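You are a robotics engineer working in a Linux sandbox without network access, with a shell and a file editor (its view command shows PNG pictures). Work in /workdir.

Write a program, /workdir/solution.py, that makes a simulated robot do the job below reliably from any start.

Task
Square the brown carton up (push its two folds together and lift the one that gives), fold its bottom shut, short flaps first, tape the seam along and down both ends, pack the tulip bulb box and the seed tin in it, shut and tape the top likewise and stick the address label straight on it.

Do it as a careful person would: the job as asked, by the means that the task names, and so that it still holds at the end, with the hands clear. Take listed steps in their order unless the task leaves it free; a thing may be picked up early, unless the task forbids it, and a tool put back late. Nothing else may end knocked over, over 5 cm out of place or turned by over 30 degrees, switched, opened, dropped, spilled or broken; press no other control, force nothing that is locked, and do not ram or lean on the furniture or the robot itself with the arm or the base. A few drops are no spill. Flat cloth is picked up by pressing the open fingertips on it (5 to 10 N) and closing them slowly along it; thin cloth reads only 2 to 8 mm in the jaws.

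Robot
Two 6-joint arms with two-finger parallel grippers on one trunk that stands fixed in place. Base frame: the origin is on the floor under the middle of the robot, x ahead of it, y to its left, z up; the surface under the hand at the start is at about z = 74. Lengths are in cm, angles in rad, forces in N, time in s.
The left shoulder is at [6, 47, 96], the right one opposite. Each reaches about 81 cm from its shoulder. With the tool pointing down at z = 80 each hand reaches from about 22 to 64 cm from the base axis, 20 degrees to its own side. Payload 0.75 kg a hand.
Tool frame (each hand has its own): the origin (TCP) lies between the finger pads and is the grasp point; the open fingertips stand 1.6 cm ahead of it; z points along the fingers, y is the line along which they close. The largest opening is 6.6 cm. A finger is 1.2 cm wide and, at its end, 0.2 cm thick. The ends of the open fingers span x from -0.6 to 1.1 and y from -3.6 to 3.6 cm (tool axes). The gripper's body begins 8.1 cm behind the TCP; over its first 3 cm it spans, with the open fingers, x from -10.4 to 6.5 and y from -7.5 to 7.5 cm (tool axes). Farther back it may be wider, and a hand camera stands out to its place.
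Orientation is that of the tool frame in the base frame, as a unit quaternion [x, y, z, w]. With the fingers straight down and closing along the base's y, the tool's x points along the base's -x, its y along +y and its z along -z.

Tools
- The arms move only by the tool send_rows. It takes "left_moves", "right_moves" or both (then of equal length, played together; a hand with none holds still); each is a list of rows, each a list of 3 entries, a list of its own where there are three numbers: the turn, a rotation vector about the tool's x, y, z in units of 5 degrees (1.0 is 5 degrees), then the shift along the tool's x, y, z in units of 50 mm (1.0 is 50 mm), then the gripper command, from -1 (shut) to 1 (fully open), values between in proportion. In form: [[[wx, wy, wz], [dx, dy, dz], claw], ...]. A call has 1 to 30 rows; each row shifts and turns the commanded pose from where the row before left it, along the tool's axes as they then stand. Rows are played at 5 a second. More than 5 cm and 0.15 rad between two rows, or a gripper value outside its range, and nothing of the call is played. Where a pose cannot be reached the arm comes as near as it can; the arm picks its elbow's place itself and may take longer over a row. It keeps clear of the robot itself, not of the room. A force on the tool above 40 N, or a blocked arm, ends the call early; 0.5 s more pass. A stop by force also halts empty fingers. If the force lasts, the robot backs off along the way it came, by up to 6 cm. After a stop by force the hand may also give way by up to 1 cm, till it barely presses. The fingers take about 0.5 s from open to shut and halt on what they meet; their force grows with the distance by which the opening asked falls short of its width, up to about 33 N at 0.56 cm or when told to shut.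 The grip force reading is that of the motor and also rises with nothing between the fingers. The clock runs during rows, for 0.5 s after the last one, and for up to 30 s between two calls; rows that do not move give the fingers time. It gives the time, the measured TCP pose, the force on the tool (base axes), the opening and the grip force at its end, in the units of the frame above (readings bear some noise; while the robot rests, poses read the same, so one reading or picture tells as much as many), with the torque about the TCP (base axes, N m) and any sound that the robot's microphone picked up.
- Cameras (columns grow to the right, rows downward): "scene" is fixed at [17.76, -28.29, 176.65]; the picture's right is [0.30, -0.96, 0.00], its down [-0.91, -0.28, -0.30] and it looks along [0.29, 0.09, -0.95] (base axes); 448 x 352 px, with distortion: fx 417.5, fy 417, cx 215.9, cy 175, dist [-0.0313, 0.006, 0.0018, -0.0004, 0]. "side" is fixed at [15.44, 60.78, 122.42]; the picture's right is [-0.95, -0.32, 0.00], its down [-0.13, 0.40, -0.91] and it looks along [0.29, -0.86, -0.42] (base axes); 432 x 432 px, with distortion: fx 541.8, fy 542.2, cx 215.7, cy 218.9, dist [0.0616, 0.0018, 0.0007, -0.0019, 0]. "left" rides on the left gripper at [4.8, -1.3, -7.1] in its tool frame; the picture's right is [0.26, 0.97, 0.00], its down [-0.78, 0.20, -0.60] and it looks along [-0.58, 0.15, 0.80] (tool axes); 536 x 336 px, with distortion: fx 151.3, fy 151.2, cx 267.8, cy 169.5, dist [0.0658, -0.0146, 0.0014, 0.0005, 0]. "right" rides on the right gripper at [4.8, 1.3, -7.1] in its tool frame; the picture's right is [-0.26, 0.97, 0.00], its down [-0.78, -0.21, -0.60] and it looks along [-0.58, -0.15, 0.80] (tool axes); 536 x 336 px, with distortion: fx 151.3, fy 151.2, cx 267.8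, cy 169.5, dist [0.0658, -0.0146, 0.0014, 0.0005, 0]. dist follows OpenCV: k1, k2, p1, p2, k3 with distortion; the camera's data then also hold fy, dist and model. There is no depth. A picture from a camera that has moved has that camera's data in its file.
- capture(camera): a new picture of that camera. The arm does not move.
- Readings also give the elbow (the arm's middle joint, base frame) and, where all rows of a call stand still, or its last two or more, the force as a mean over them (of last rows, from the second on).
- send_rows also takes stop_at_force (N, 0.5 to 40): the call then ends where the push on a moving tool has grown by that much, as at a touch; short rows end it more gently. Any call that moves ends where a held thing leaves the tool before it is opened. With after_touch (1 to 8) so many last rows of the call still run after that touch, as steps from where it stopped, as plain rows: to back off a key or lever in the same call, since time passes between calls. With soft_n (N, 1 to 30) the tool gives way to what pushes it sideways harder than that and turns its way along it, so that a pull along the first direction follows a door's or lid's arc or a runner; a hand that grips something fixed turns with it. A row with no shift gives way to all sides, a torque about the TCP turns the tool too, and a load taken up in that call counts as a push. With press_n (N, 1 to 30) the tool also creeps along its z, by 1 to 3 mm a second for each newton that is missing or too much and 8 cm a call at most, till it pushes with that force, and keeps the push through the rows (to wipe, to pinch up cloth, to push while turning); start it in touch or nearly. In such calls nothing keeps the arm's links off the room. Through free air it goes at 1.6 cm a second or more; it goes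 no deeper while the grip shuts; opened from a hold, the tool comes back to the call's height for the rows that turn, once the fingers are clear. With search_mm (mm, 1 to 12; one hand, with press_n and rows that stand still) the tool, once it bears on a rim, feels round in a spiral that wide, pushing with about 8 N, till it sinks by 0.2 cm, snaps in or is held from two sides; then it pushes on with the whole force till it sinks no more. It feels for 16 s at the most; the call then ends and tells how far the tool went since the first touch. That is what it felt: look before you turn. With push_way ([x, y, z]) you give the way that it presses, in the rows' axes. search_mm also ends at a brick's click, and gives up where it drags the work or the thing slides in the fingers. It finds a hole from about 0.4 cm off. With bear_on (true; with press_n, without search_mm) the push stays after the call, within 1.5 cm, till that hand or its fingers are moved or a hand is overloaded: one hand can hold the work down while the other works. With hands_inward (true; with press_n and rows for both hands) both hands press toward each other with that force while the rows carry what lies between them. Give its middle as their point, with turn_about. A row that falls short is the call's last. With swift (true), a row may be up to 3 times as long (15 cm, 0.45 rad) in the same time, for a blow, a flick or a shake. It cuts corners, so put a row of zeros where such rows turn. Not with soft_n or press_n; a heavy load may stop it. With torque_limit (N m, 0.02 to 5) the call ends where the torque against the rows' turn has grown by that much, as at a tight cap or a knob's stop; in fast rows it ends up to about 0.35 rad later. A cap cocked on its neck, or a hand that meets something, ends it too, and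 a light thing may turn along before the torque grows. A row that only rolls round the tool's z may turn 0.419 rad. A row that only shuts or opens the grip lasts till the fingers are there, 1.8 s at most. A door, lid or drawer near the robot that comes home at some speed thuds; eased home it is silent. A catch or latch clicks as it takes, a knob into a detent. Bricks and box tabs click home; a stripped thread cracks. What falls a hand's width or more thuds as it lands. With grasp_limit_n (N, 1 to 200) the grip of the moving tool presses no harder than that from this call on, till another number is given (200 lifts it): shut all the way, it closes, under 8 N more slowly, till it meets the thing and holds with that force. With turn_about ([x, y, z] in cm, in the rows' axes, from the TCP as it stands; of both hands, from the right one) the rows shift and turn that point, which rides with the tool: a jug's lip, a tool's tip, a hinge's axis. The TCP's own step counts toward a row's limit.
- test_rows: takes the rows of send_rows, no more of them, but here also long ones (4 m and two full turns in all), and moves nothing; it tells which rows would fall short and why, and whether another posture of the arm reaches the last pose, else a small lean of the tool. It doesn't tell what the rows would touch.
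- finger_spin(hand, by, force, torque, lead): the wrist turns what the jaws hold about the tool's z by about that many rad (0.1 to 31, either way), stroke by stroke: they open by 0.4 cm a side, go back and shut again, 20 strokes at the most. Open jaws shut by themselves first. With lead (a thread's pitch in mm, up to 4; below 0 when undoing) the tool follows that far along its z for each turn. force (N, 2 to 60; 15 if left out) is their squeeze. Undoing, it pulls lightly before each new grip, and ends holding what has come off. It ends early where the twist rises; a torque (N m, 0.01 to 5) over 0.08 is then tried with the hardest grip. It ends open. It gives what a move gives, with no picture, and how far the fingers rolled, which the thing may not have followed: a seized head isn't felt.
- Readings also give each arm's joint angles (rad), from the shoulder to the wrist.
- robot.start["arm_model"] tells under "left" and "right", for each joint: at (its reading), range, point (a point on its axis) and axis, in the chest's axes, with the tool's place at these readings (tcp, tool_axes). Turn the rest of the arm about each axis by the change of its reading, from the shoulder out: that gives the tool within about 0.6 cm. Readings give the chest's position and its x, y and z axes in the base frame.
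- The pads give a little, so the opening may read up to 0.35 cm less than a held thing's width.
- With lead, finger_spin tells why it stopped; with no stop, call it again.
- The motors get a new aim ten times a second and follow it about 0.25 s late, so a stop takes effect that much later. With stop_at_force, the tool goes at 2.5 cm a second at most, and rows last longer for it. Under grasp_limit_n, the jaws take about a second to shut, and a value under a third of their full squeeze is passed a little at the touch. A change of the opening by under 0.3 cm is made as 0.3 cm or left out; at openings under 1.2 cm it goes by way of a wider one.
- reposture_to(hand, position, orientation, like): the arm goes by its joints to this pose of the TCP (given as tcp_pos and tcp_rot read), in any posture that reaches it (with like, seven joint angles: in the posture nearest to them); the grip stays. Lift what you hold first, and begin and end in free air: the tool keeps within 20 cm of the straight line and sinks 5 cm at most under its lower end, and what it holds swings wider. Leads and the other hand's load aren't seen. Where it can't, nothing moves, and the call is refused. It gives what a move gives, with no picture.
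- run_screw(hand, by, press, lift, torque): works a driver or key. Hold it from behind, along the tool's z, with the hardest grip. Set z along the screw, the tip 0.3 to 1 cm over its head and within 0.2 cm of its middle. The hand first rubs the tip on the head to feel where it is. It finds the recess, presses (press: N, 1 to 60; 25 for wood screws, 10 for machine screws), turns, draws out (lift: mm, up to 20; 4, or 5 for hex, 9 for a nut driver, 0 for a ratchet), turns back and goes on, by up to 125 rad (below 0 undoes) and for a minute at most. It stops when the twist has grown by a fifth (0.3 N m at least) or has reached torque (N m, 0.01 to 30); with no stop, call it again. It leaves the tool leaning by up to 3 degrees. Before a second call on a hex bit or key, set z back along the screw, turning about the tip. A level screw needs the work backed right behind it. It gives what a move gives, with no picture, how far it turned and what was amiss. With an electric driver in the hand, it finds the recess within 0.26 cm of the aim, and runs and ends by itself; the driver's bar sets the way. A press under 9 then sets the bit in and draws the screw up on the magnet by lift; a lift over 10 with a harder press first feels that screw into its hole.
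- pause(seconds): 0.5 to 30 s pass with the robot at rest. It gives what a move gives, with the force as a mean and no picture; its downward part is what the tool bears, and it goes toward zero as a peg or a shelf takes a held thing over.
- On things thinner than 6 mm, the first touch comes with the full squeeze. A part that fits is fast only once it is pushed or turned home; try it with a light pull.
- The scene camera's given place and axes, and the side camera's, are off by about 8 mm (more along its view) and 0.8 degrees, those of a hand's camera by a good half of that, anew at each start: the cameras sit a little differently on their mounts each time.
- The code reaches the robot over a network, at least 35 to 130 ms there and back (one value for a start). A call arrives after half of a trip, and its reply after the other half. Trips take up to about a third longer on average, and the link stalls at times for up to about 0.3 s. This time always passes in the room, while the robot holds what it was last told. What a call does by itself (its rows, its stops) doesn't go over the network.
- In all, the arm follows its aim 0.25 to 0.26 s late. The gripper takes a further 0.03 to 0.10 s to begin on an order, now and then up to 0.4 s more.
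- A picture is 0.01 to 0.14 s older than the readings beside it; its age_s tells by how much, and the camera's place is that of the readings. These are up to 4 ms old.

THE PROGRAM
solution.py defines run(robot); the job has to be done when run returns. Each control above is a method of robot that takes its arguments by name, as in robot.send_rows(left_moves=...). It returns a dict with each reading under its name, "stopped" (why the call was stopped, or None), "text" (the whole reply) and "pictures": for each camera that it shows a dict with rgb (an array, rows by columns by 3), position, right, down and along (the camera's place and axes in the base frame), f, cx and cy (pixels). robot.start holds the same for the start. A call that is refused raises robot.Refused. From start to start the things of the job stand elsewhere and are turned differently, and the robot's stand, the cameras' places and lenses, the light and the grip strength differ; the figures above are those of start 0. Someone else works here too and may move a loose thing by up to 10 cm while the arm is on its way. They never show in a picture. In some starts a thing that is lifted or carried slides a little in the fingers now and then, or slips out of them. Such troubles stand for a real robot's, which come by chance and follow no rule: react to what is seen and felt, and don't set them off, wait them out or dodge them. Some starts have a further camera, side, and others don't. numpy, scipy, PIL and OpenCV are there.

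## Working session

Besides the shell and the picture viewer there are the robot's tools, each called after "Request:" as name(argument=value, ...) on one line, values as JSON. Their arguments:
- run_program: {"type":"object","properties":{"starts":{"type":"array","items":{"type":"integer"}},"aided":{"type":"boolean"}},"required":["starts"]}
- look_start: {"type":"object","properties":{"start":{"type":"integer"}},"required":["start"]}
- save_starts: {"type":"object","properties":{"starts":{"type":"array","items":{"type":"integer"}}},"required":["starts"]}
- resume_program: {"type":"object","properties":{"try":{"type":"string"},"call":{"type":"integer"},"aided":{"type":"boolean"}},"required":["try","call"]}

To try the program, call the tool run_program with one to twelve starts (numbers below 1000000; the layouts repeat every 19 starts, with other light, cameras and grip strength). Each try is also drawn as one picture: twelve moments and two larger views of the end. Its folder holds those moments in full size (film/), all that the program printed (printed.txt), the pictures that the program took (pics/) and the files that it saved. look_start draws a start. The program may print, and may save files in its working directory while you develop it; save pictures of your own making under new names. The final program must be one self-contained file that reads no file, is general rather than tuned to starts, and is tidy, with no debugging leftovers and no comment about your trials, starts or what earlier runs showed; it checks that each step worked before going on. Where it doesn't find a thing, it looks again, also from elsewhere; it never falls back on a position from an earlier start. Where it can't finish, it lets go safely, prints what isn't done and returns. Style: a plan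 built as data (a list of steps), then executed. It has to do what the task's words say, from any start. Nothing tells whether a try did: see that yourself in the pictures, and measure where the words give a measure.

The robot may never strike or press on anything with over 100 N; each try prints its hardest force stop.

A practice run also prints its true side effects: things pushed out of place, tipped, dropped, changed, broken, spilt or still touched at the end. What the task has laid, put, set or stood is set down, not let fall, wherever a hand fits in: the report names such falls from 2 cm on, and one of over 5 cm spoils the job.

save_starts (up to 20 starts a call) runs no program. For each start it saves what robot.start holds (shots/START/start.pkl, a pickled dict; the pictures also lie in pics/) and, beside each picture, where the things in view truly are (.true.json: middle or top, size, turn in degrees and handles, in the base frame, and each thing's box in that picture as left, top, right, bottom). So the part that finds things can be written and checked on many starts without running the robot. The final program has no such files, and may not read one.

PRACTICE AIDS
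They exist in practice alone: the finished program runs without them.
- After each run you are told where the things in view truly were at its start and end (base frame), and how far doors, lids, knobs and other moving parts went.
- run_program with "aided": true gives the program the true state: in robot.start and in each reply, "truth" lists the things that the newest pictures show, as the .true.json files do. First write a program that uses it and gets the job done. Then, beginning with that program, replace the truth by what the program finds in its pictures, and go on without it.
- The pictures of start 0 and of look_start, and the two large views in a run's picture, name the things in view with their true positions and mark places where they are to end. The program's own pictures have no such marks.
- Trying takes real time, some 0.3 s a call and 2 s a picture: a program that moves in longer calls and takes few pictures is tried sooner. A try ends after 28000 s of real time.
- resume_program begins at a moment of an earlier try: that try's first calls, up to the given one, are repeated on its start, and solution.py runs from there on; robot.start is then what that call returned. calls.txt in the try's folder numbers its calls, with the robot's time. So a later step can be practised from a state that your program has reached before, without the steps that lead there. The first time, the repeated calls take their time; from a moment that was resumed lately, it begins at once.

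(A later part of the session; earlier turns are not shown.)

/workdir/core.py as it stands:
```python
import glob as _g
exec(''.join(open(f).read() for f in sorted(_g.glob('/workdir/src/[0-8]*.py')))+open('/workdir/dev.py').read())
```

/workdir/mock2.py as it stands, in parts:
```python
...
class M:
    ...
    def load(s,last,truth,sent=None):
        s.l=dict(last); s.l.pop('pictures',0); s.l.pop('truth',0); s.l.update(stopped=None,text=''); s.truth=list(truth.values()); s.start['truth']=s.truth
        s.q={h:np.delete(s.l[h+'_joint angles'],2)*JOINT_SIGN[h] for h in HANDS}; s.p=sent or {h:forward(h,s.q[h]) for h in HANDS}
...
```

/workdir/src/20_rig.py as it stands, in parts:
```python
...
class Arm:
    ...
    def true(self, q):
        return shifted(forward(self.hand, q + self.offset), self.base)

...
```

```bash
cd /workdir && python3 -c "
import json
d=json.load(open('shots/4/pics/000_scene.true.json'))
print(d.keys())
for t in d['things']: print({k:v for k,v in t.items()})
" | cut -c1-330; cat lay2.py; ls shots/*/pics/000_side.png | wc -l; ls runs | tail -5; ls runs/070_start4
```

```text
dict_keys(['time_s', 'things'])
{'name': 'brown carton', 'centre': [36.9, -9.4, 74.2], 'size': [21.0, 10.1, 0.4], 'yaw': -96.0, 'tilt': 0, 'foot_top_z': [74.0, 74.3]}
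{'name': 'tulip bulb box', 'centre': [34.3, 11.4, 77.5], 'size': [13.0, 5.2, 7.0], 'yaw': -30.0, 'tilt': 0, 'foot_top_z': [74.0, 81.0], 'box': [184, 232, 200, 260]}
{'name': 'brown carton inside', 'top': [32.4, -8.9, 81.8], 'size': [19.8, 13.8], 'yaw': -96.0}
{'name': 'seed tin', 'centre': [30.4, 23.0, 77.7], 'size': [5.5, 5.5, 7.5], 'yaw': 141.0, 'tilt': 0, 'foot_top_z': [74.0, 81.5]}
{'name': 'address label', 'centre': [55.1, 17.2, 81.5], 'size': [7.6, 11.4, 0.0], 'yaw': -88.0, 'tilt': 0, 'foot_top_z': [81.4, 81.6], 'box': [115, 162, 151, 207]}
{'name': 'brown carton left wall', 'centre': [37.2, -6.4, 74.8], 'moves': 'turns', 'axis': [-0.99, 0.11, 0.0], 'pivot': [36.4, -13.8, 74.9], 'now': 2.0, 'shut_open': [90.0, 0.0], 'box': [207, 181, 264, 223]}
{'name': 'brown carton left bottom flap', 'centre': [28.8, -5.5, 74.8], 'handles': [[25.5, -7.5, 74.9]], 'moves': 'turns', 'axis': [-0.11, -0.99, 0.03], 'pivot': [32.5, -5.9, 74.8], 'now': 0.0, 'shut_open': [90.0, 0.0], 'box': [221, 203, 275, 245]}
{'name': 'brown carton front bottom flap', 'centre': [28.0, -8.4, 74.2], 'handles': [[25.4, -4.7, 74.2]], 'moves': 'turns', 'axis': [0.11, 0.99, 0.0], 'pivot': [31.8, -8.8, 74.2], 'now': 0.0, 'shut_open': [90.0, 0.0], 'box': [222, 204, 290, 247]}
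{'name': 'brown carton back wall', 'centre': [35.3, -24.3, 75.1], 'moves': 'turns', 'axis': [-0.99, 0.11, 0.0], 'pivot': [34.2, -34.7, 74.9], 'now': 178.0, 'shut_open': [90.0, 0.0], 'box': [257, 162, 325, 204]}
{'name': 'brown carton left top flap', 'centre': [45.6, -7.3, 74.8], 'handles': [[48.6, -7.6, 74.8]], 'moves': 'turns', 'axis': [0.11, 0.99, -0.03], 'pivot': [41.8, -6.9, 74.8], 'now': 0.0, 'shut_open': [90.0, 0.0], 'box': [197, 155, 245, 195]}
{'name': 'brown carton back bottom flap', 'centre': [26.4, -23.3, 75.1], 'handles': [[23.1, -26.4, 75.1]], 'moves': 'turns', 'axis': [-0.11, -0.99, 0.0], 'pivot': [30.2, -23.7, 75.1], 'now': 0.0, 'shut_open': [90.0, 0.0], 'box': [266, 175, 336, 225]}
{'name': 'brown carton front top flap', 'centre': [45.7, -10.3, 74.2], 'handles': [[48.7, -10.6, 74.2]], 'moves': 'turns', 'axis': [-0.11, -0.99, 0.0], 'pivot': [41.9, -9.9, 74.2], 'now': 0.0, 'shut_open': [90.0, 0.0], 'box': [196, 154, 247, 194]}
{'name': 'brown carton right wall', 'centre': [35.0, -27.3, 74.4], 'moves': 'turns', 'axis': [-0.99, 0.11, 0.0], 'pivot': [35.8, -19.8, 74.3], 'now': 2.0, 'shut_open': [90.0, 0.0]}
{'name': 'brown carton back top flap', 'centre': [44.1, -25.2, 75.1], 'handles': [[47.1, -25.5, 75.1]], 'moves': 'turns', 'axis': [0.11, 0.99, 0.0], 'pivot': [40.3, -24.8, 75.1], 'now': 0.0, 'shut_open': [90.0, 0.0], 'box': [240, 127, 302, 172]}
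{'name': 'brown carton right bottom flap', 'centre': [26.5, -26.4, 74.4], 'handles': [[23.8, -23.7, 74.4]], 'moves': 'turns', 'axis': [0.11, 0.99, -0.03], 'pivot': [30.3, -26.8, 74.4], 'now': -0.0, 'shut_open': [90.0, 0.0]}
{'name': 'label feeder', 'centre': [57.7, 17.3, 77.7], 'size': [12.0, 11.8, 7.5], 'yaw': -88.0, 'tilt': 0, 'foot_top_z': [74.0, 81.5], 'box': [105, 152, 158, 207]}
exec(open('core.py').read())
import pickle,json
from PIL import Image,ImageDraw
tiles=[]
for n in range(19):
    s=pickle.load(open(f'shots/{n}/start.pkl','rb')); P=Picture(s['pictures']['scene']); T={t['name']:t for t in json.load(open(f'shots/{n}/pics/000_scene.true.json'))['things']}
    k=2.4; x,y=np.meshgrid(np.arange(78,12,-1/k),np.arange(45,-75,-1/k),indexing='ij'); im=Image.fromarray(P.sample(P.rgb,np.stack([x,y,x*0+74],-1))); d=ImageDraw.Draw(im)
    px=lambda p:((45-p[1])*k,(78-p[0])*k)
    def rect(c,yaw,sx,sy,col): e=heading(yaw)[:2]; a=heading(yaw+90)[:2]; d.polygon([px(vec(*c[:2])+i*sx/2*e+j*sy/2*a) for i,j in ((1,1),(1,-1),(-1,-1),(-1,1))],outline=col)
    for nm,col in (('tulip bulb box','red'),('seed tin','cyan'),('label feeder','blue')):
        if nm in T: t=T[nm]; rect(t['centre'],t['yaw'],*t['size'][:2],col)
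    rect((36,-4),-60,21.7,15.7,'yellow'); d.text((2,2),str(n),fill='red'); tiles.append(im)
w,h=tiles[0].size; M=Image.new('RGB',(w*4,h*5))
for i,t in enumerate(tiles): M.paste(t,(w*(i%4),h*(i//4)))
M.save('v/a.png'); print(M.size)
19
066_start4
067_start4
068_start4
069_start4
070_start4
calls.txt
ck_laid.bin
ck_off.bin
film
film.png
pics
printed.txt
solution.py
```

View /workdir/start0/pics/000_scene.png

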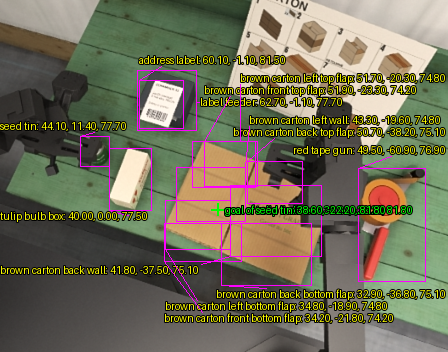

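```bash
cd /workdir && cat core.py; python3 lay2.py; python3 - <<'E'
import json,glob
for n in range(19):
    T={}
    for f in glob.glob(f'shots/{n}/pics/*.true.json'):
        T.update({t['name']:t for t in json.load(open(f))['things']})
    g=lambda k:(T[k]['centre'][:2],T[k]['yaw']) if k in T else None
    print(n,'C',g('brown carton'),'box',g('tulip bulb box'),'tin',g('seed tin') and g('seed tin')[0],'F',g('label feeder'),'G',g('red tape gun'))
print([k for k in T if 'carton' not in k])
E
```

```text
import glob as _g
exec(''.join(open(f).read() for f in sorted(_g.glob('/workdir/src/[0-8]*.py')))+open('/workdir/dev.py').read())
(1152, 795)
0 C ([43.0, -22.6], -95.0) box ([40.0, 0.0], 1.0) tin [44.1, 11.4] F ([62.7, -1.1], -90.0) G ([49.5, -60.9], -7.0)
1 C None box ([40.5, -3.3], -2.0) tin [47.4, 8.4] F None G ([48.9, -60.1], 10.0)
2 C ([38.5, -20.2], -79.0) box ([35.2, -0.4], 172.0) tin [40.1, 13.6] F ([49.6, 0.4], -97.0) G None
3 C None box ([36.4, 3.7], 53.0) tin [31.9, 22.2] F ([54.7, 3.8], -99.0) G None
4 C ([36.9, -9.4], -96.0) box ([34.3, 11.4], -30.0) tin [30.4, 23.0] F ([57.7, 17.3], -88.0) G None
5 C ([38.9, -20.7], -83.0) box ([37.7, 1.1], -22.0) tin [34.9, 12.7] F ([61.5, 4.7], -65.0) G ([42.5, -56.2], 11.0)
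6 C ([36.5, -21.0], -82.0) box ([28.7, 4.3], -4.0) tin [24.1, 14.9] F ([49.3, 13.1], -66.0) G ([37.9, -54.7], -5.0)
7 C ([35.8, -10.6], -88.0) box ([29.3, 10.2], 1.0) tin [27.2, 18.5] F ([50.6, 10.4], -112.0) G None
8 C ([38.8, -20.0], -81.0) box ([27.4, 3.6], -33.0) tin [31.5, 17.3] F ([50.9, 6.3], -85.0) G None
9 C ([37.6, -13.2], -85.0) box ([34.9, 6.6], 53.0) tin [35.6, 21.8] F ([53.9, 12.5], -100.0) G None
10 C ([30.9, -13.8], -74.0) box ([30.0, 10.5], 23.0) tin [35.3, 21.9] F ([52.5, 14.5], -83.0) G None
11 C None box ([38.7, -7.2], -97.0) tin [28.4, -9.9] F None G ([38.9, -65.1], 10.0)
12 C ([45.9, -5.9], -100.0) box ([26.7, 6.6], -68.0) tin [24.9, 21.4] F ([48.0, 15.3], -67.0) G None
13 C ([30.0, -22.0], -90.0) box ([24.3, -0.1], -107.0) tin [35.9, 10.0] F ([46.6, 1.5], -90.0) G None
14 C ([37.4, -27.1], -61.0) box ([37.4, -5.9], 174.0) tin [35.1, 8.0] F ([55.2, -4.5], -120.0) G None
15 C ([41.8, -11.2], -109.0) box ([43.5, 11.7], 92.0) tin [30.1, 19.5] F ([61.9, 7.7], -101.0) G None
16 C ([45.0, -17.0], -90.0) box ([45.8, 0.5], 90.0) tin [51.2, 18.5] F ([61.6, 6.5], -90.0) G ([48.9, -55.1], 10.0)
17 C ([30.2, -12.2], -66.0) box ([31.0, 6.0], 15.0) tin [22.3, 15.3] F ([38.2, 20.5], -54.0) G None
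18 C None box ([32.2, 11.3], 59.0) tin [40.0, 24.0] F ([59.2, 7.2], -70.0) G ([47.0, -48.3], 10.0)
['tulip bulb box', 'seed tin', 'address label', 'red tape gun', 'label feeder']
```

View /workdir/v/a.png

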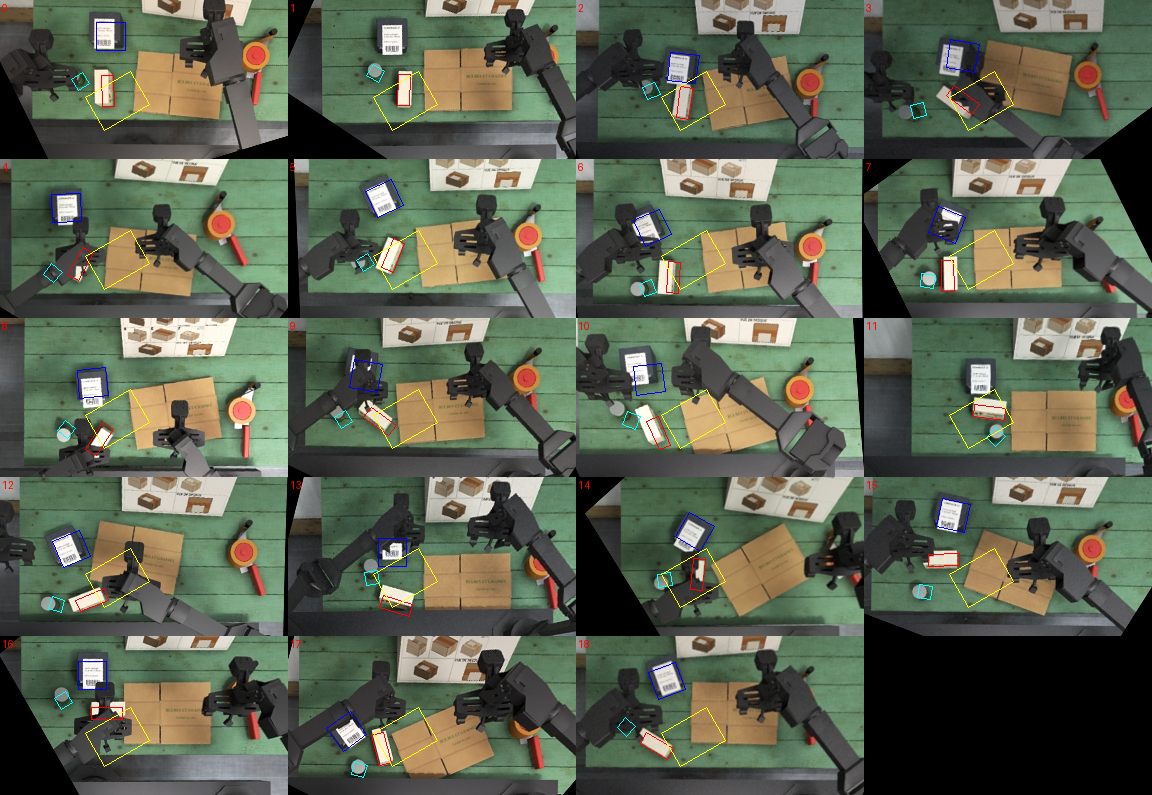

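```bash
cd /workdir && sed -n '/^SAVED/,$p' runs/067_start4/solution.py | tail -n +2; cut -c1-190 runs/067_start4/printed.txt | head -30; echo; cut -c1-190 runs/065_start4/printed.txt | head -24; echo; cut -c1-170 runs/062_start4/printed.txt
```

```text
@safe
def run(robot):
    job=restore(robot); rig=job.rig; r=rig.robot; arm=rig.right
    c=vec(38,-13.1,86.6); yaw=-58.5; e=heading(yaw); a=heading(yaw+90); top=c+5.33*Z
    rel=gun_pose(job); arm.lever=rel.p+rel.R@ROLLER
    H=lambda s,z,phi:holding(gun_at(top+s*e+(z+1.25)*Z,e,phi),rel)
    for phi,F in ((8,5),(18,4.5),(27,4.5)):
        rig.move(right=H(-13,-6.5,phi),push={'right':0*e}); rig.move(right=H(-12.1,-6.5,phi),step=0.5,push={'right':F*e},hold=2)
        rig.move(right=H(-12.1,-4,phi),step=0.7); gshow(job,rel,top,e)
        rig.move(right=H(-13.5,-4,phi),push={'right':0*e})
    state(job,'scene')
  [ 268 ['heard: rip'] ]
   roller aim [-12.1   0.   -4. ] joints [-8.2  1.7 -2.6] true [-12.    1.7  -3.8] lean 2.0 w [0.06 1.   0.03] F [-5. -0. -8.] wd 2.34
   roller aim [-12.1   0.   -4. ] joints [-8.8  1.2 -3.2] true [-11.8   1.3  -4.9] lean 14.0 w [0.05 1.   0.03] F [-5.  0. -7.] wd 2.28
   roller aim [-12.1  -0.   -4. ] joints [-9.3  0.9 -3. ] true [-11.7   1.   -5.2] lean 22.0 w [0.05 1.   0.04] F [-2. -2. -8.] wd 2.26
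     backB=90 frontB=90 leftB=90 leftW=89 rightB=90 c=[ 38.2 -13.2  86.6] yaw=-57 ez=0.00 a=[ 0.  0. -1.]

[ 0.1  0.8  0.4 -2.5 -0.2  0.4] [ 0.4  1.   0.1 -2.1 -0.1  0.3] [ 0.4  0.2  0.7 -3.5 -0.8  0.8] [0.1 1.2 0.4 0.1 0.  0.3] [ 0.5  0.5  0.7 -3.1 -0.8  0.7] [ 0.7  0.8  0.1 -3.4 -0.3  1. ] [ 0.
weight -0.9171154399147841 [-52.12  -4.04] res [0.2  0.33 0.28 0.28 0.16 0.2 ]
  free roller aim [ 0. -0.  2.] joints [-0.4 -0.2  2.9] true [-0.6 -0.4  2.7] lean -41.0 w [-0.01  1.    0.01] F [ 1.  4. -3.] wd 2.16
  [ 224 ['heard: rip'] ]
  press roller aim [0. 0. 0.] joints [ 1.  -0.8 -0.3] true [ 0.9 -0.9 -0.2] lean -38.0 w [-0.    1.   -0.01] F [2. 3. 4.] wd 2.16
  [ 226 ['heard: rip'] ]
   roller aim [5. 0. 0.] joints [ 5.7 -1.  -0.6] true [ 5.3 -0.9 -0.1] lean -40.0 w [ 0.01  1.   -0.03] F [-3. -3. -1.] wd 2.16
  [ 228 ['heard: rip, rip'] ]
   roller aim [ 9.5 -0.   0. ] joints [10.1 -1.2 -0.6] true [ 9.6 -0.8 -0.2] lean -41.0 w [ 0.02  1.   -0.03] F [-4. -3.  1.] wd 2.16
== end call 229 t 335.4
   roller aim [11.5 -0.   0. ] joints [13.2 -2.  -3. ] true [12.9 -1.2 -2.8] lean -51.0 w [-0.01  1.   -0.02] F [-3. -3. -5.] wd 2.16
   roller aim [12.1 -0.  -1.5] joints [12.2 -0.8 -2.4] true [12.3  0.  -2.9] lean -67.0 w [-0.  1.  0.] F [-3. -3. -4.] wd 2.16
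  [ 234 ['heard: rip'] ]
   roller aim [12.1 -0.  -2. ] joints [11.5 -0.5 -1.8] true [11.8  0.8 -2.8] lean -72.0 w [0.02 1.   0.02] F [ 2. -4. -3.] wd 2.2
  [ 236 ['heard: rip'] ]
   roller aim [12.1 -0.  -4. ] joints [11.6 -0.4 -3.6] true [11.9  0.9 -4.6] lean -72.0 w [0.02 1.   0.02] F [ 7. -0. -0.] wd 2.2
  [ 238 ['heard: rip'] ]
   roller aim [12.1  0.  -6. ] joints [11.6 -0.4 -5.5] true [12.1  0.6 -6.8] lean -72.0 w [0.01 1.   0.01] F [ 7.  1. -2.] wd 2.22
   roller aim [12.1 -0.  -8. ] joints [11.5 -0.5 -7.8] true [12.   0.5 -9. ] lean -72.0 w [0.01 1.   0.01] F [ 6.  1. -1.] wd 2.22
     backB=90 frontB=90 leftB=90 leftW=89 rightB=90 c=[ 37.8 -13.2  86.7] yaw=-60 ez=0.00 a=[ 0.  0. -1.]
== down call 242 t 346.2
   roller aim [12.1  0.  -8. ] joints [10.5  0.3 -6.7] true [11.9  0.9 -8. ] lean -47.0 w [-0.01  1.    0.04] F [ 8.  5. -4.] wd 2.28
  [ 245 ['heard: snap'] ]
   roller aim [12.1 -0.  -8. ] joints [10.1  0.5 -6.2] true [12.   1.2 -7.5] lean -39.0 w [-0.    1.    0.05] F [ 8.  5. -4.] wd 2.3

0.9129390193128285 -0.20218466835298615
 l tip [44.3 -5.6 97.1] err [ 0.18  0.55 -0.69] [ 0.9 -0.3 -0.8] F [10.  3. -0.] w 6.5
 l tip [42.3 -6.6 95.7] err [0.8  0.95 0.05] [ 0.9 -0.5  0. ] F [10.  2.  6.] w 6.52
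 l tip [41.1 -7.3 93.5] err [-0.97 -0.18 -0.21] [ 1.4 -0.5 -1.9] F [ 2. -0.  6.] w 6.58
 l tip [40.9 -7.4 91.6] err [-0.55 -0.18  0.34] [ 0.7 -0.1 -0.8] F [ 0.  1. 12.] w 6.6
     backB=90 leftB=96 leftW=89 rightB=90 c=[ 38.  -13.4  86.6] yaw=-61 ez=0.00 a=[ 0.  0. -1.]
 l tip [40.9 -7.4 91.6] err [-0.58 -0.15  0.26] [ 0.8  0.9 -0.3] F [-1.  1. 17.] w 6.6
     backB=90 leftB=90 leftW=89 rightB=90 c=[ 38.  -13.4  86.6] yaw=-61 ez=0.00 a=[ 0.  0. -1.]
   box [ 38.  -13.5  86.6] -61.0 89.0
== far call 170 t 265.7
     backB=90 frontB=22 leftB=90 leftW=89 rightB=90 c=[ 38.  -13.4  86.6] yaw=-61 ez=0.00 a=[ 0.  0. -1.]
     backB=90 frontB=50 frontT=3 leftB=90 leftW=89 rightB=90 c=[ 37.8 -13.6  86.6] yaw=-61 ez=0.00 a=[ 0.  0. -1.]
     backB=90 frontB=76 frontT=4 leftB=90 leftW=89 rightB=90 c=[ 37.6 -13.6  86.6] yaw=-61 ez=0.00 a=[ 0.  0. -1.]
     backB=90 frontB=90 frontT=4 leftB=90 leftW=89 rightB=90 c=[ 37.6 -13.6  86.6] yaw=-61 ez=0.00 a=[ 0.  0. -1.]
 l tip [40.9 -7.4 91.6] err [-0.91 -0.45  0.35] [ 1.   0.3 -1. ] F [-0.  1. 18.] w 6.6
 r tip [ 38.1 -13.5  92.1] err [ 0.18 -0.21 -0.01] [-1.7 -1.1 -0.2] F [ 1.  4. 22.] w 6.56
== both call 183 t 278.8
     backB=90 backT=-3 frontB=90 frontT=5 leftB=90 leftW=89 rightB=90 c=[ 37.5 -13.7  86.6] yaw=-61 ez=0.00 a=[ 0.  0. -1.]
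   box [ 37.5 -13.7  86.6] -61.0 89.0
     backB=90 backT=-3 frontB=90 frontT=5 leftB=90 leftW=89 rightB=90 c=[ 37.4 -13.7  86.6] yaw=-61 ez=0.00 a=[ 0.  0. -1.]
 l tip [34.6 -8.5 92.2] err [0.01 0.09 0.46] [ 0.5 -0.5 -0.2] F [-0.  0. 21.] w 6.58
     backB=90 frontB=90 frontT=4 leftB=90 leftW=89 rightB=90 c=[ 37.6 -13.6  86.6] yaw=-61 ez=0.00 a=[ 0.  0. -1.]
== held call 194 t 288.6
```

```bash
cd /workdir && for n in 047 048 057; do echo "## $n"; sed -n '/^SAVED/,$p' runs/${n}_start4/solution.py | tail -n +2 | head -14 | cut -c1-260; cut -c1-150 runs/${n}_start4/printed.txt | head -12; done
```

```text
## 047
@safe
def run(robot):
    job=restore(robot); rig=job.rig; r=rig.robot
    c=vec(38.2,-13.35,86.6); yaw=-63; e=heading(yaw); a=heading(yaw+90)
    def rep(t):
        r.capture(camera='scene'); T=r.all; c2,R,th=tbox(T); A=rig.right; err=tip_of(A.pose)-tip_of(A.target)
        print(t,'tip in box',(R.T@(tip_of(A.pose)-c2)).round(2),'err e,a,z',vec(err@e,err@a,err[2]).round(2),'F',vec(A.force@e,A.force@a,A.force[2]).round(1),'box',vec((c2-c)@e,(c2-c)@a).round(2),round(azimuth(R[:,0]),1),T['brown carton right bottom flap']['no
    for roll,p in ((90,75),(180,75)):
        P=lambda s,d,z:tip(c+s*e+d*a+(4.75+z)*Z,aim(yaw+180,p,roll))
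        rig.move(right=[P(6,-2,12),P(6,-2,4)]); rig.settle('right'); rep('free'); rig.move(right=P(6,-2,-1.2),step=0.7); rig.stay('right',rows=2,push={'right':-12*Z}); rep('down')
        for s,d in ((6,-1),(6,0),(6,-2),(6,-3),(6,-2),(7,-2),(8,-2),(6,-2),(5,-2),(6,-2)):
            rig.move(right=P(s,d,-1.2),step=0.5); rep((s,d))
        rig.move(right=P(6,-2,12),push={'right':0*Z})
free tip in box [ 5.96 -8.81 -1.93] err e,a,z [-0.11  0.03  0.06] F [ 0.2 -5.5 -1.5] box [-0.07 -0.02] -63.2 52.3
down tip in box [ 6.25 -2.27 -1.91] err e,a,z [ 0.73 -0.34 -1.25] F [-1.   2.1  5.1] box [ 0.53 -0.27] -64.5 120.1
(6, -1) tip in box [ 6.26 -2.14 -1.77] err e,a,z [ 0.82 -0.56 -1.41] F [-0.4 -5.5  1.8] box [0.61 0.36] -64.5 121.5
(6, 0) tip in box [ 6.05 -2.07 -1.54] err e,a,z [ 0.83 -0.67 -1.48] F [-0.4 -6.9  2. ] box [0.79 0.89] -63.2 120.3
(6, -2) tip in box [ 5.82 -2.25 -1.6 ] err e,a,z [ 1.08 -0.5  -1.3 ] F [-0.1  6.1  1.9] box [ 1.41 -0.44] -67.6 118.2
(6, -3) tip in box [ 5.61 -2.32 -1.7 ] err e,a,z [ 1.08 -0.52 -1.23] F [-0.4  7.1  1.7] box [ 1.72 -1.13] -70.1 116.8
(6, -2) tip in box [ 5.33 -2.33 -1.35] err e,a,z [ 0.92 -0.55 -1.22] F [ 1.  -6.4  2.2] box [ 1.8  -0.55] -70.1 115.8
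(7, -2) tip in box [ 5.33 -2.25 -1.34] err e,a,z [ 0.62 -0.42 -1.3 ] F [-1.  -1.7  1.9] box [ 2.48 -0.48] -69.6 115.8
(8, -2) tip in box [ 5.32 -2.21 -1.44] err e,a,z [ 0.68 -0.54 -1.34] F [-1.   1.3  1.8] box [ 3.53 -0.56] -68.8 115.7
(6, -2) tip in box [ 3.92 -2.03 -1.5 ] err e,a,z [ 1.21 -0.48 -1.52] F [ 1.  -4.1  2.4] box [ 3.46 -0.59] -68.8 112.2
(5, -2) tip in box [ 2.59 -2.06 -1.63] err e,a,z [ 1.02 -0.46 -1.49] F [ 0.9 -5.   0.8] box [ 3.6 -0.6] -68.3 103.3
(6, -2) tip in box [ 2.56 -2.06 -1.64] err e,a,z [ 0.69 -0.31 -1.49] F [-1.   1.1  1.6] box [ 4.29 -0.45] -68.3 103.3
## 048
@safe
def run(robot):
    job=restore(robot); rig=job.rig; r=rig.robot
    c=vec(38.2,-13.3,86.6); yaw=-64; th=83
    S=lambda x:np.sin(rad(x)); Cs=lambda x:np.cos(rad(x))
    first=True
    for kind,D,step in (('closed',0,2),('closed',1.5,2),('closed',-1.5,2),('closed',1.5,0.7),('two',0,2),('two',2,2),('two',-2,0.7),('pad',0,2),('pad',2,2),('pad',-2,0.7),('closed',3,2)):
        w=yaw+(th-90)/2; e=heading(yaw); n=heading(w); a=heading(w+90)
        def P(s,phi,off=0.4,up=0,rr=6.3):
            x,z=rr*S(phi)-off*Cs(phi),rr*Cs(phi)+off*S(phi); R=aim(w+90+90*s,{'pad':62}.get(kind,60),0 if kind=='two' else 90*s)
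            p=c+s*10.68*e-s*x*n+s*D/2*a+(4.75+z+up)*Z
            if kind=='pad': p=p-3.3*R[:,1]*np.sign(R[:,1]@n*s)
            return tip(p,R)
        both=lambda *A:dict(left=[P(-1,*x) for x in A],right=[P(1,*x) for x in A])
    closed 0 2 from 83 leftB=36 leftW=84 rightB=29 c=[ 38.3 -13.2  86.6] yaw=-63 ez=0.00 a=[ 0.  0. -1.]
    closed 1.5 2 from 86 leftB=38 leftW=87 rightB=27 c=[ 37.7 -12.4  86.6] yaw=-62 ez=0.00 a=[ 0.  0. -1.]
    closed -1.5 2 from 88 leftB=38 leftW=87 rightB=29 c=[ 37.3 -11.7  86.6] yaw=-61 ez=0.00 a=[ 0.  0. -1.]
    closed 1.5 0.7 from 85 leftB=39 leftW=86 rightB=30 c=[ 36.9 -11.1  86.6] yaw=-61 ez=0.00 a=[ 0.  0. -1.]
    two 0 2 from 88 leftB=40 leftW=88 rightB=31 c=[ 36.7 -10.4  86.6] yaw=-59 ez=0.00 a=[ 0.  0. -1.]
    two 2 2 from 88 leftB=41 leftW=88 rightB=29 c=[36.5 -9.7 86.6] yaw=-58 ez=0.00 a=[ 0.  0. -1.]
    two -2 0.7 from 89 leftB=40 leftW=88 rightB=30 c=[36.4 -9.3 86.6] yaw=-57 ez=0.00 a=[ 0.  0. -1.]
    pad 0 2 from 89 leftB=38 leftW=87 rightB=29 c=[36.  -8.8 86.6] yaw=-57 ez=0.00 a=[ 0.  0. -1.]
    pad 2 2 from 88 leftB=38 leftW=88 rightB=25 c=[35.5 -8.2 86.6] yaw=-56 ez=0.00 a=[ 0.  0. -1.]
    pad -2 0.7 from 89 leftB=38 leftW=86 rightB=29 c=[35.2 -7.8 86.6] yaw=-56 ez=0.00 a=[ 0.  0. -1.]
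    closed 3 2 from 86 leftB=38 leftW=86 rightB=26 c=[35.1 -7.2 86.6] yaw=-53 ez=0.00 a=[ 0.  0. -1.]
## 057
S=lambda x:np.sin(rad(x)); Cs=lambda x:np.cos(rad(x))
def arc(phi,rr,off): return rr*S(phi)-off*Cs(phi), rr*Cs(phi)+off*S(phi)
@safe
def run(robot):
    job=restore(robot); rig=job.rig; r=rig.robot
    c=vec(38.2,-13.35,86.6); yaw=-63; e=heading(yaw); a=heading(yaw+90); top=c+5.15*Z
    def P(s,phi,off=0.4,up=0):
        x,z=arc(phi,np.interp(phi,(30,75,135,160),(6.3,4.0,3.5,3.3)),off); R=aim(yaw+90+90*s-(25 if s<0 else 0),np.interp(phi,(45,100),(20,25)) if s<0 else np.interp(phi,(110,150),(60,78)),90*s)
        return tip(c+s*(10.68-x)*e-0.5*a+(4.75+z+up)*Z,R)
    V=lambda z:tip(top-1.3*a+z*Z,aim(yaw+180,90,90))
    rig.left.grip=rig.right.grip=-1
    rig.fly(left=[P(-1,45,1,8),P(-1,100)],right=[P(1,45,1,8),P(1,150),V(6),V(-2)]); rig.move(left=P(-1,45,1,1),right=P(1,45,1,1)); rig.settle(*HANDS,within=0.25)
    rig.move(step=1,left=[P(-1,min(p,105)) for p in range(60,151,15)],right=[P(1,p) for p in range(60,151,15)],hold=2,push={'left':-4*Z}); r.pause(seconds=4); state(job,'scene')
    rig.move(left=P(-1,82),push={'left':-2*Z}); rig.move(right=[P(1,120),P(1,90,1.5),P(1,70,2,1),V(5),V(2)]); rig.settle('right'); state(job,'scene')
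     leftB=92 leftW=88 rightB=132 c=[ 38.1 -13.4  86.6] yaw=-63 ez=0.00 a=[ 0.  0. -1.]
     leftB=82 leftW=87 rightB=78 c=[ 38.2 -13.6  86.6] yaw=-63 ez=0.00 a=[ 0.  0. -1.]
 l tip [34.7 -7.5 92.3] err [ 0.16 -0.08 -0.17] [ 0.2 -0.4 -0.3] F [ 2. -2.  0.] w 0.0
 r tip [ 37.  -13.9  90.8] err [-0.02  0.06 -0.13] [-0.4 -0.4  0. ] F [-0. -1.  2.] w 0.0
4.52 4.22;      leftB=82 leftW=88 rightB=77 c=[ 38.1 -13.3  86.6] yaw=-63 ez=0.00 a=[ 0.  0. -1.]
 r tip [ 37.  -13.9  90.8] err [ 0.11 -0.07 -0.23] [-0.4 -0.4 -0.3] F [-0. -0.  4.] w 4.14
     leftB=82 leftW=88 rightB=77 c=[ 38.1 -13.3  86.6] yaw=-63 ez=0.00 a=[ 0.  0. -1.]
 r tip [ 37.  -13.9  89.6] err [ 0.05 -0.   -0.12] [-0.5 -0.3 -0.9] F [0. 2. 5.] w 3.96
3.96 0.0
     leftB=90 leftW=89 rightB=85 c=[ 38.  -13.3  86.6] yaw=-62 ez=0.00 a=[ 0.  0. -1.]
== spread call 155 t 234.3
 l tip [42.  -6.3 97.7] err [ 0.1   0.1  -0.73] [ 0.8  0.1 -0.1] F [ 9. -2. -0.] w 0.0
```

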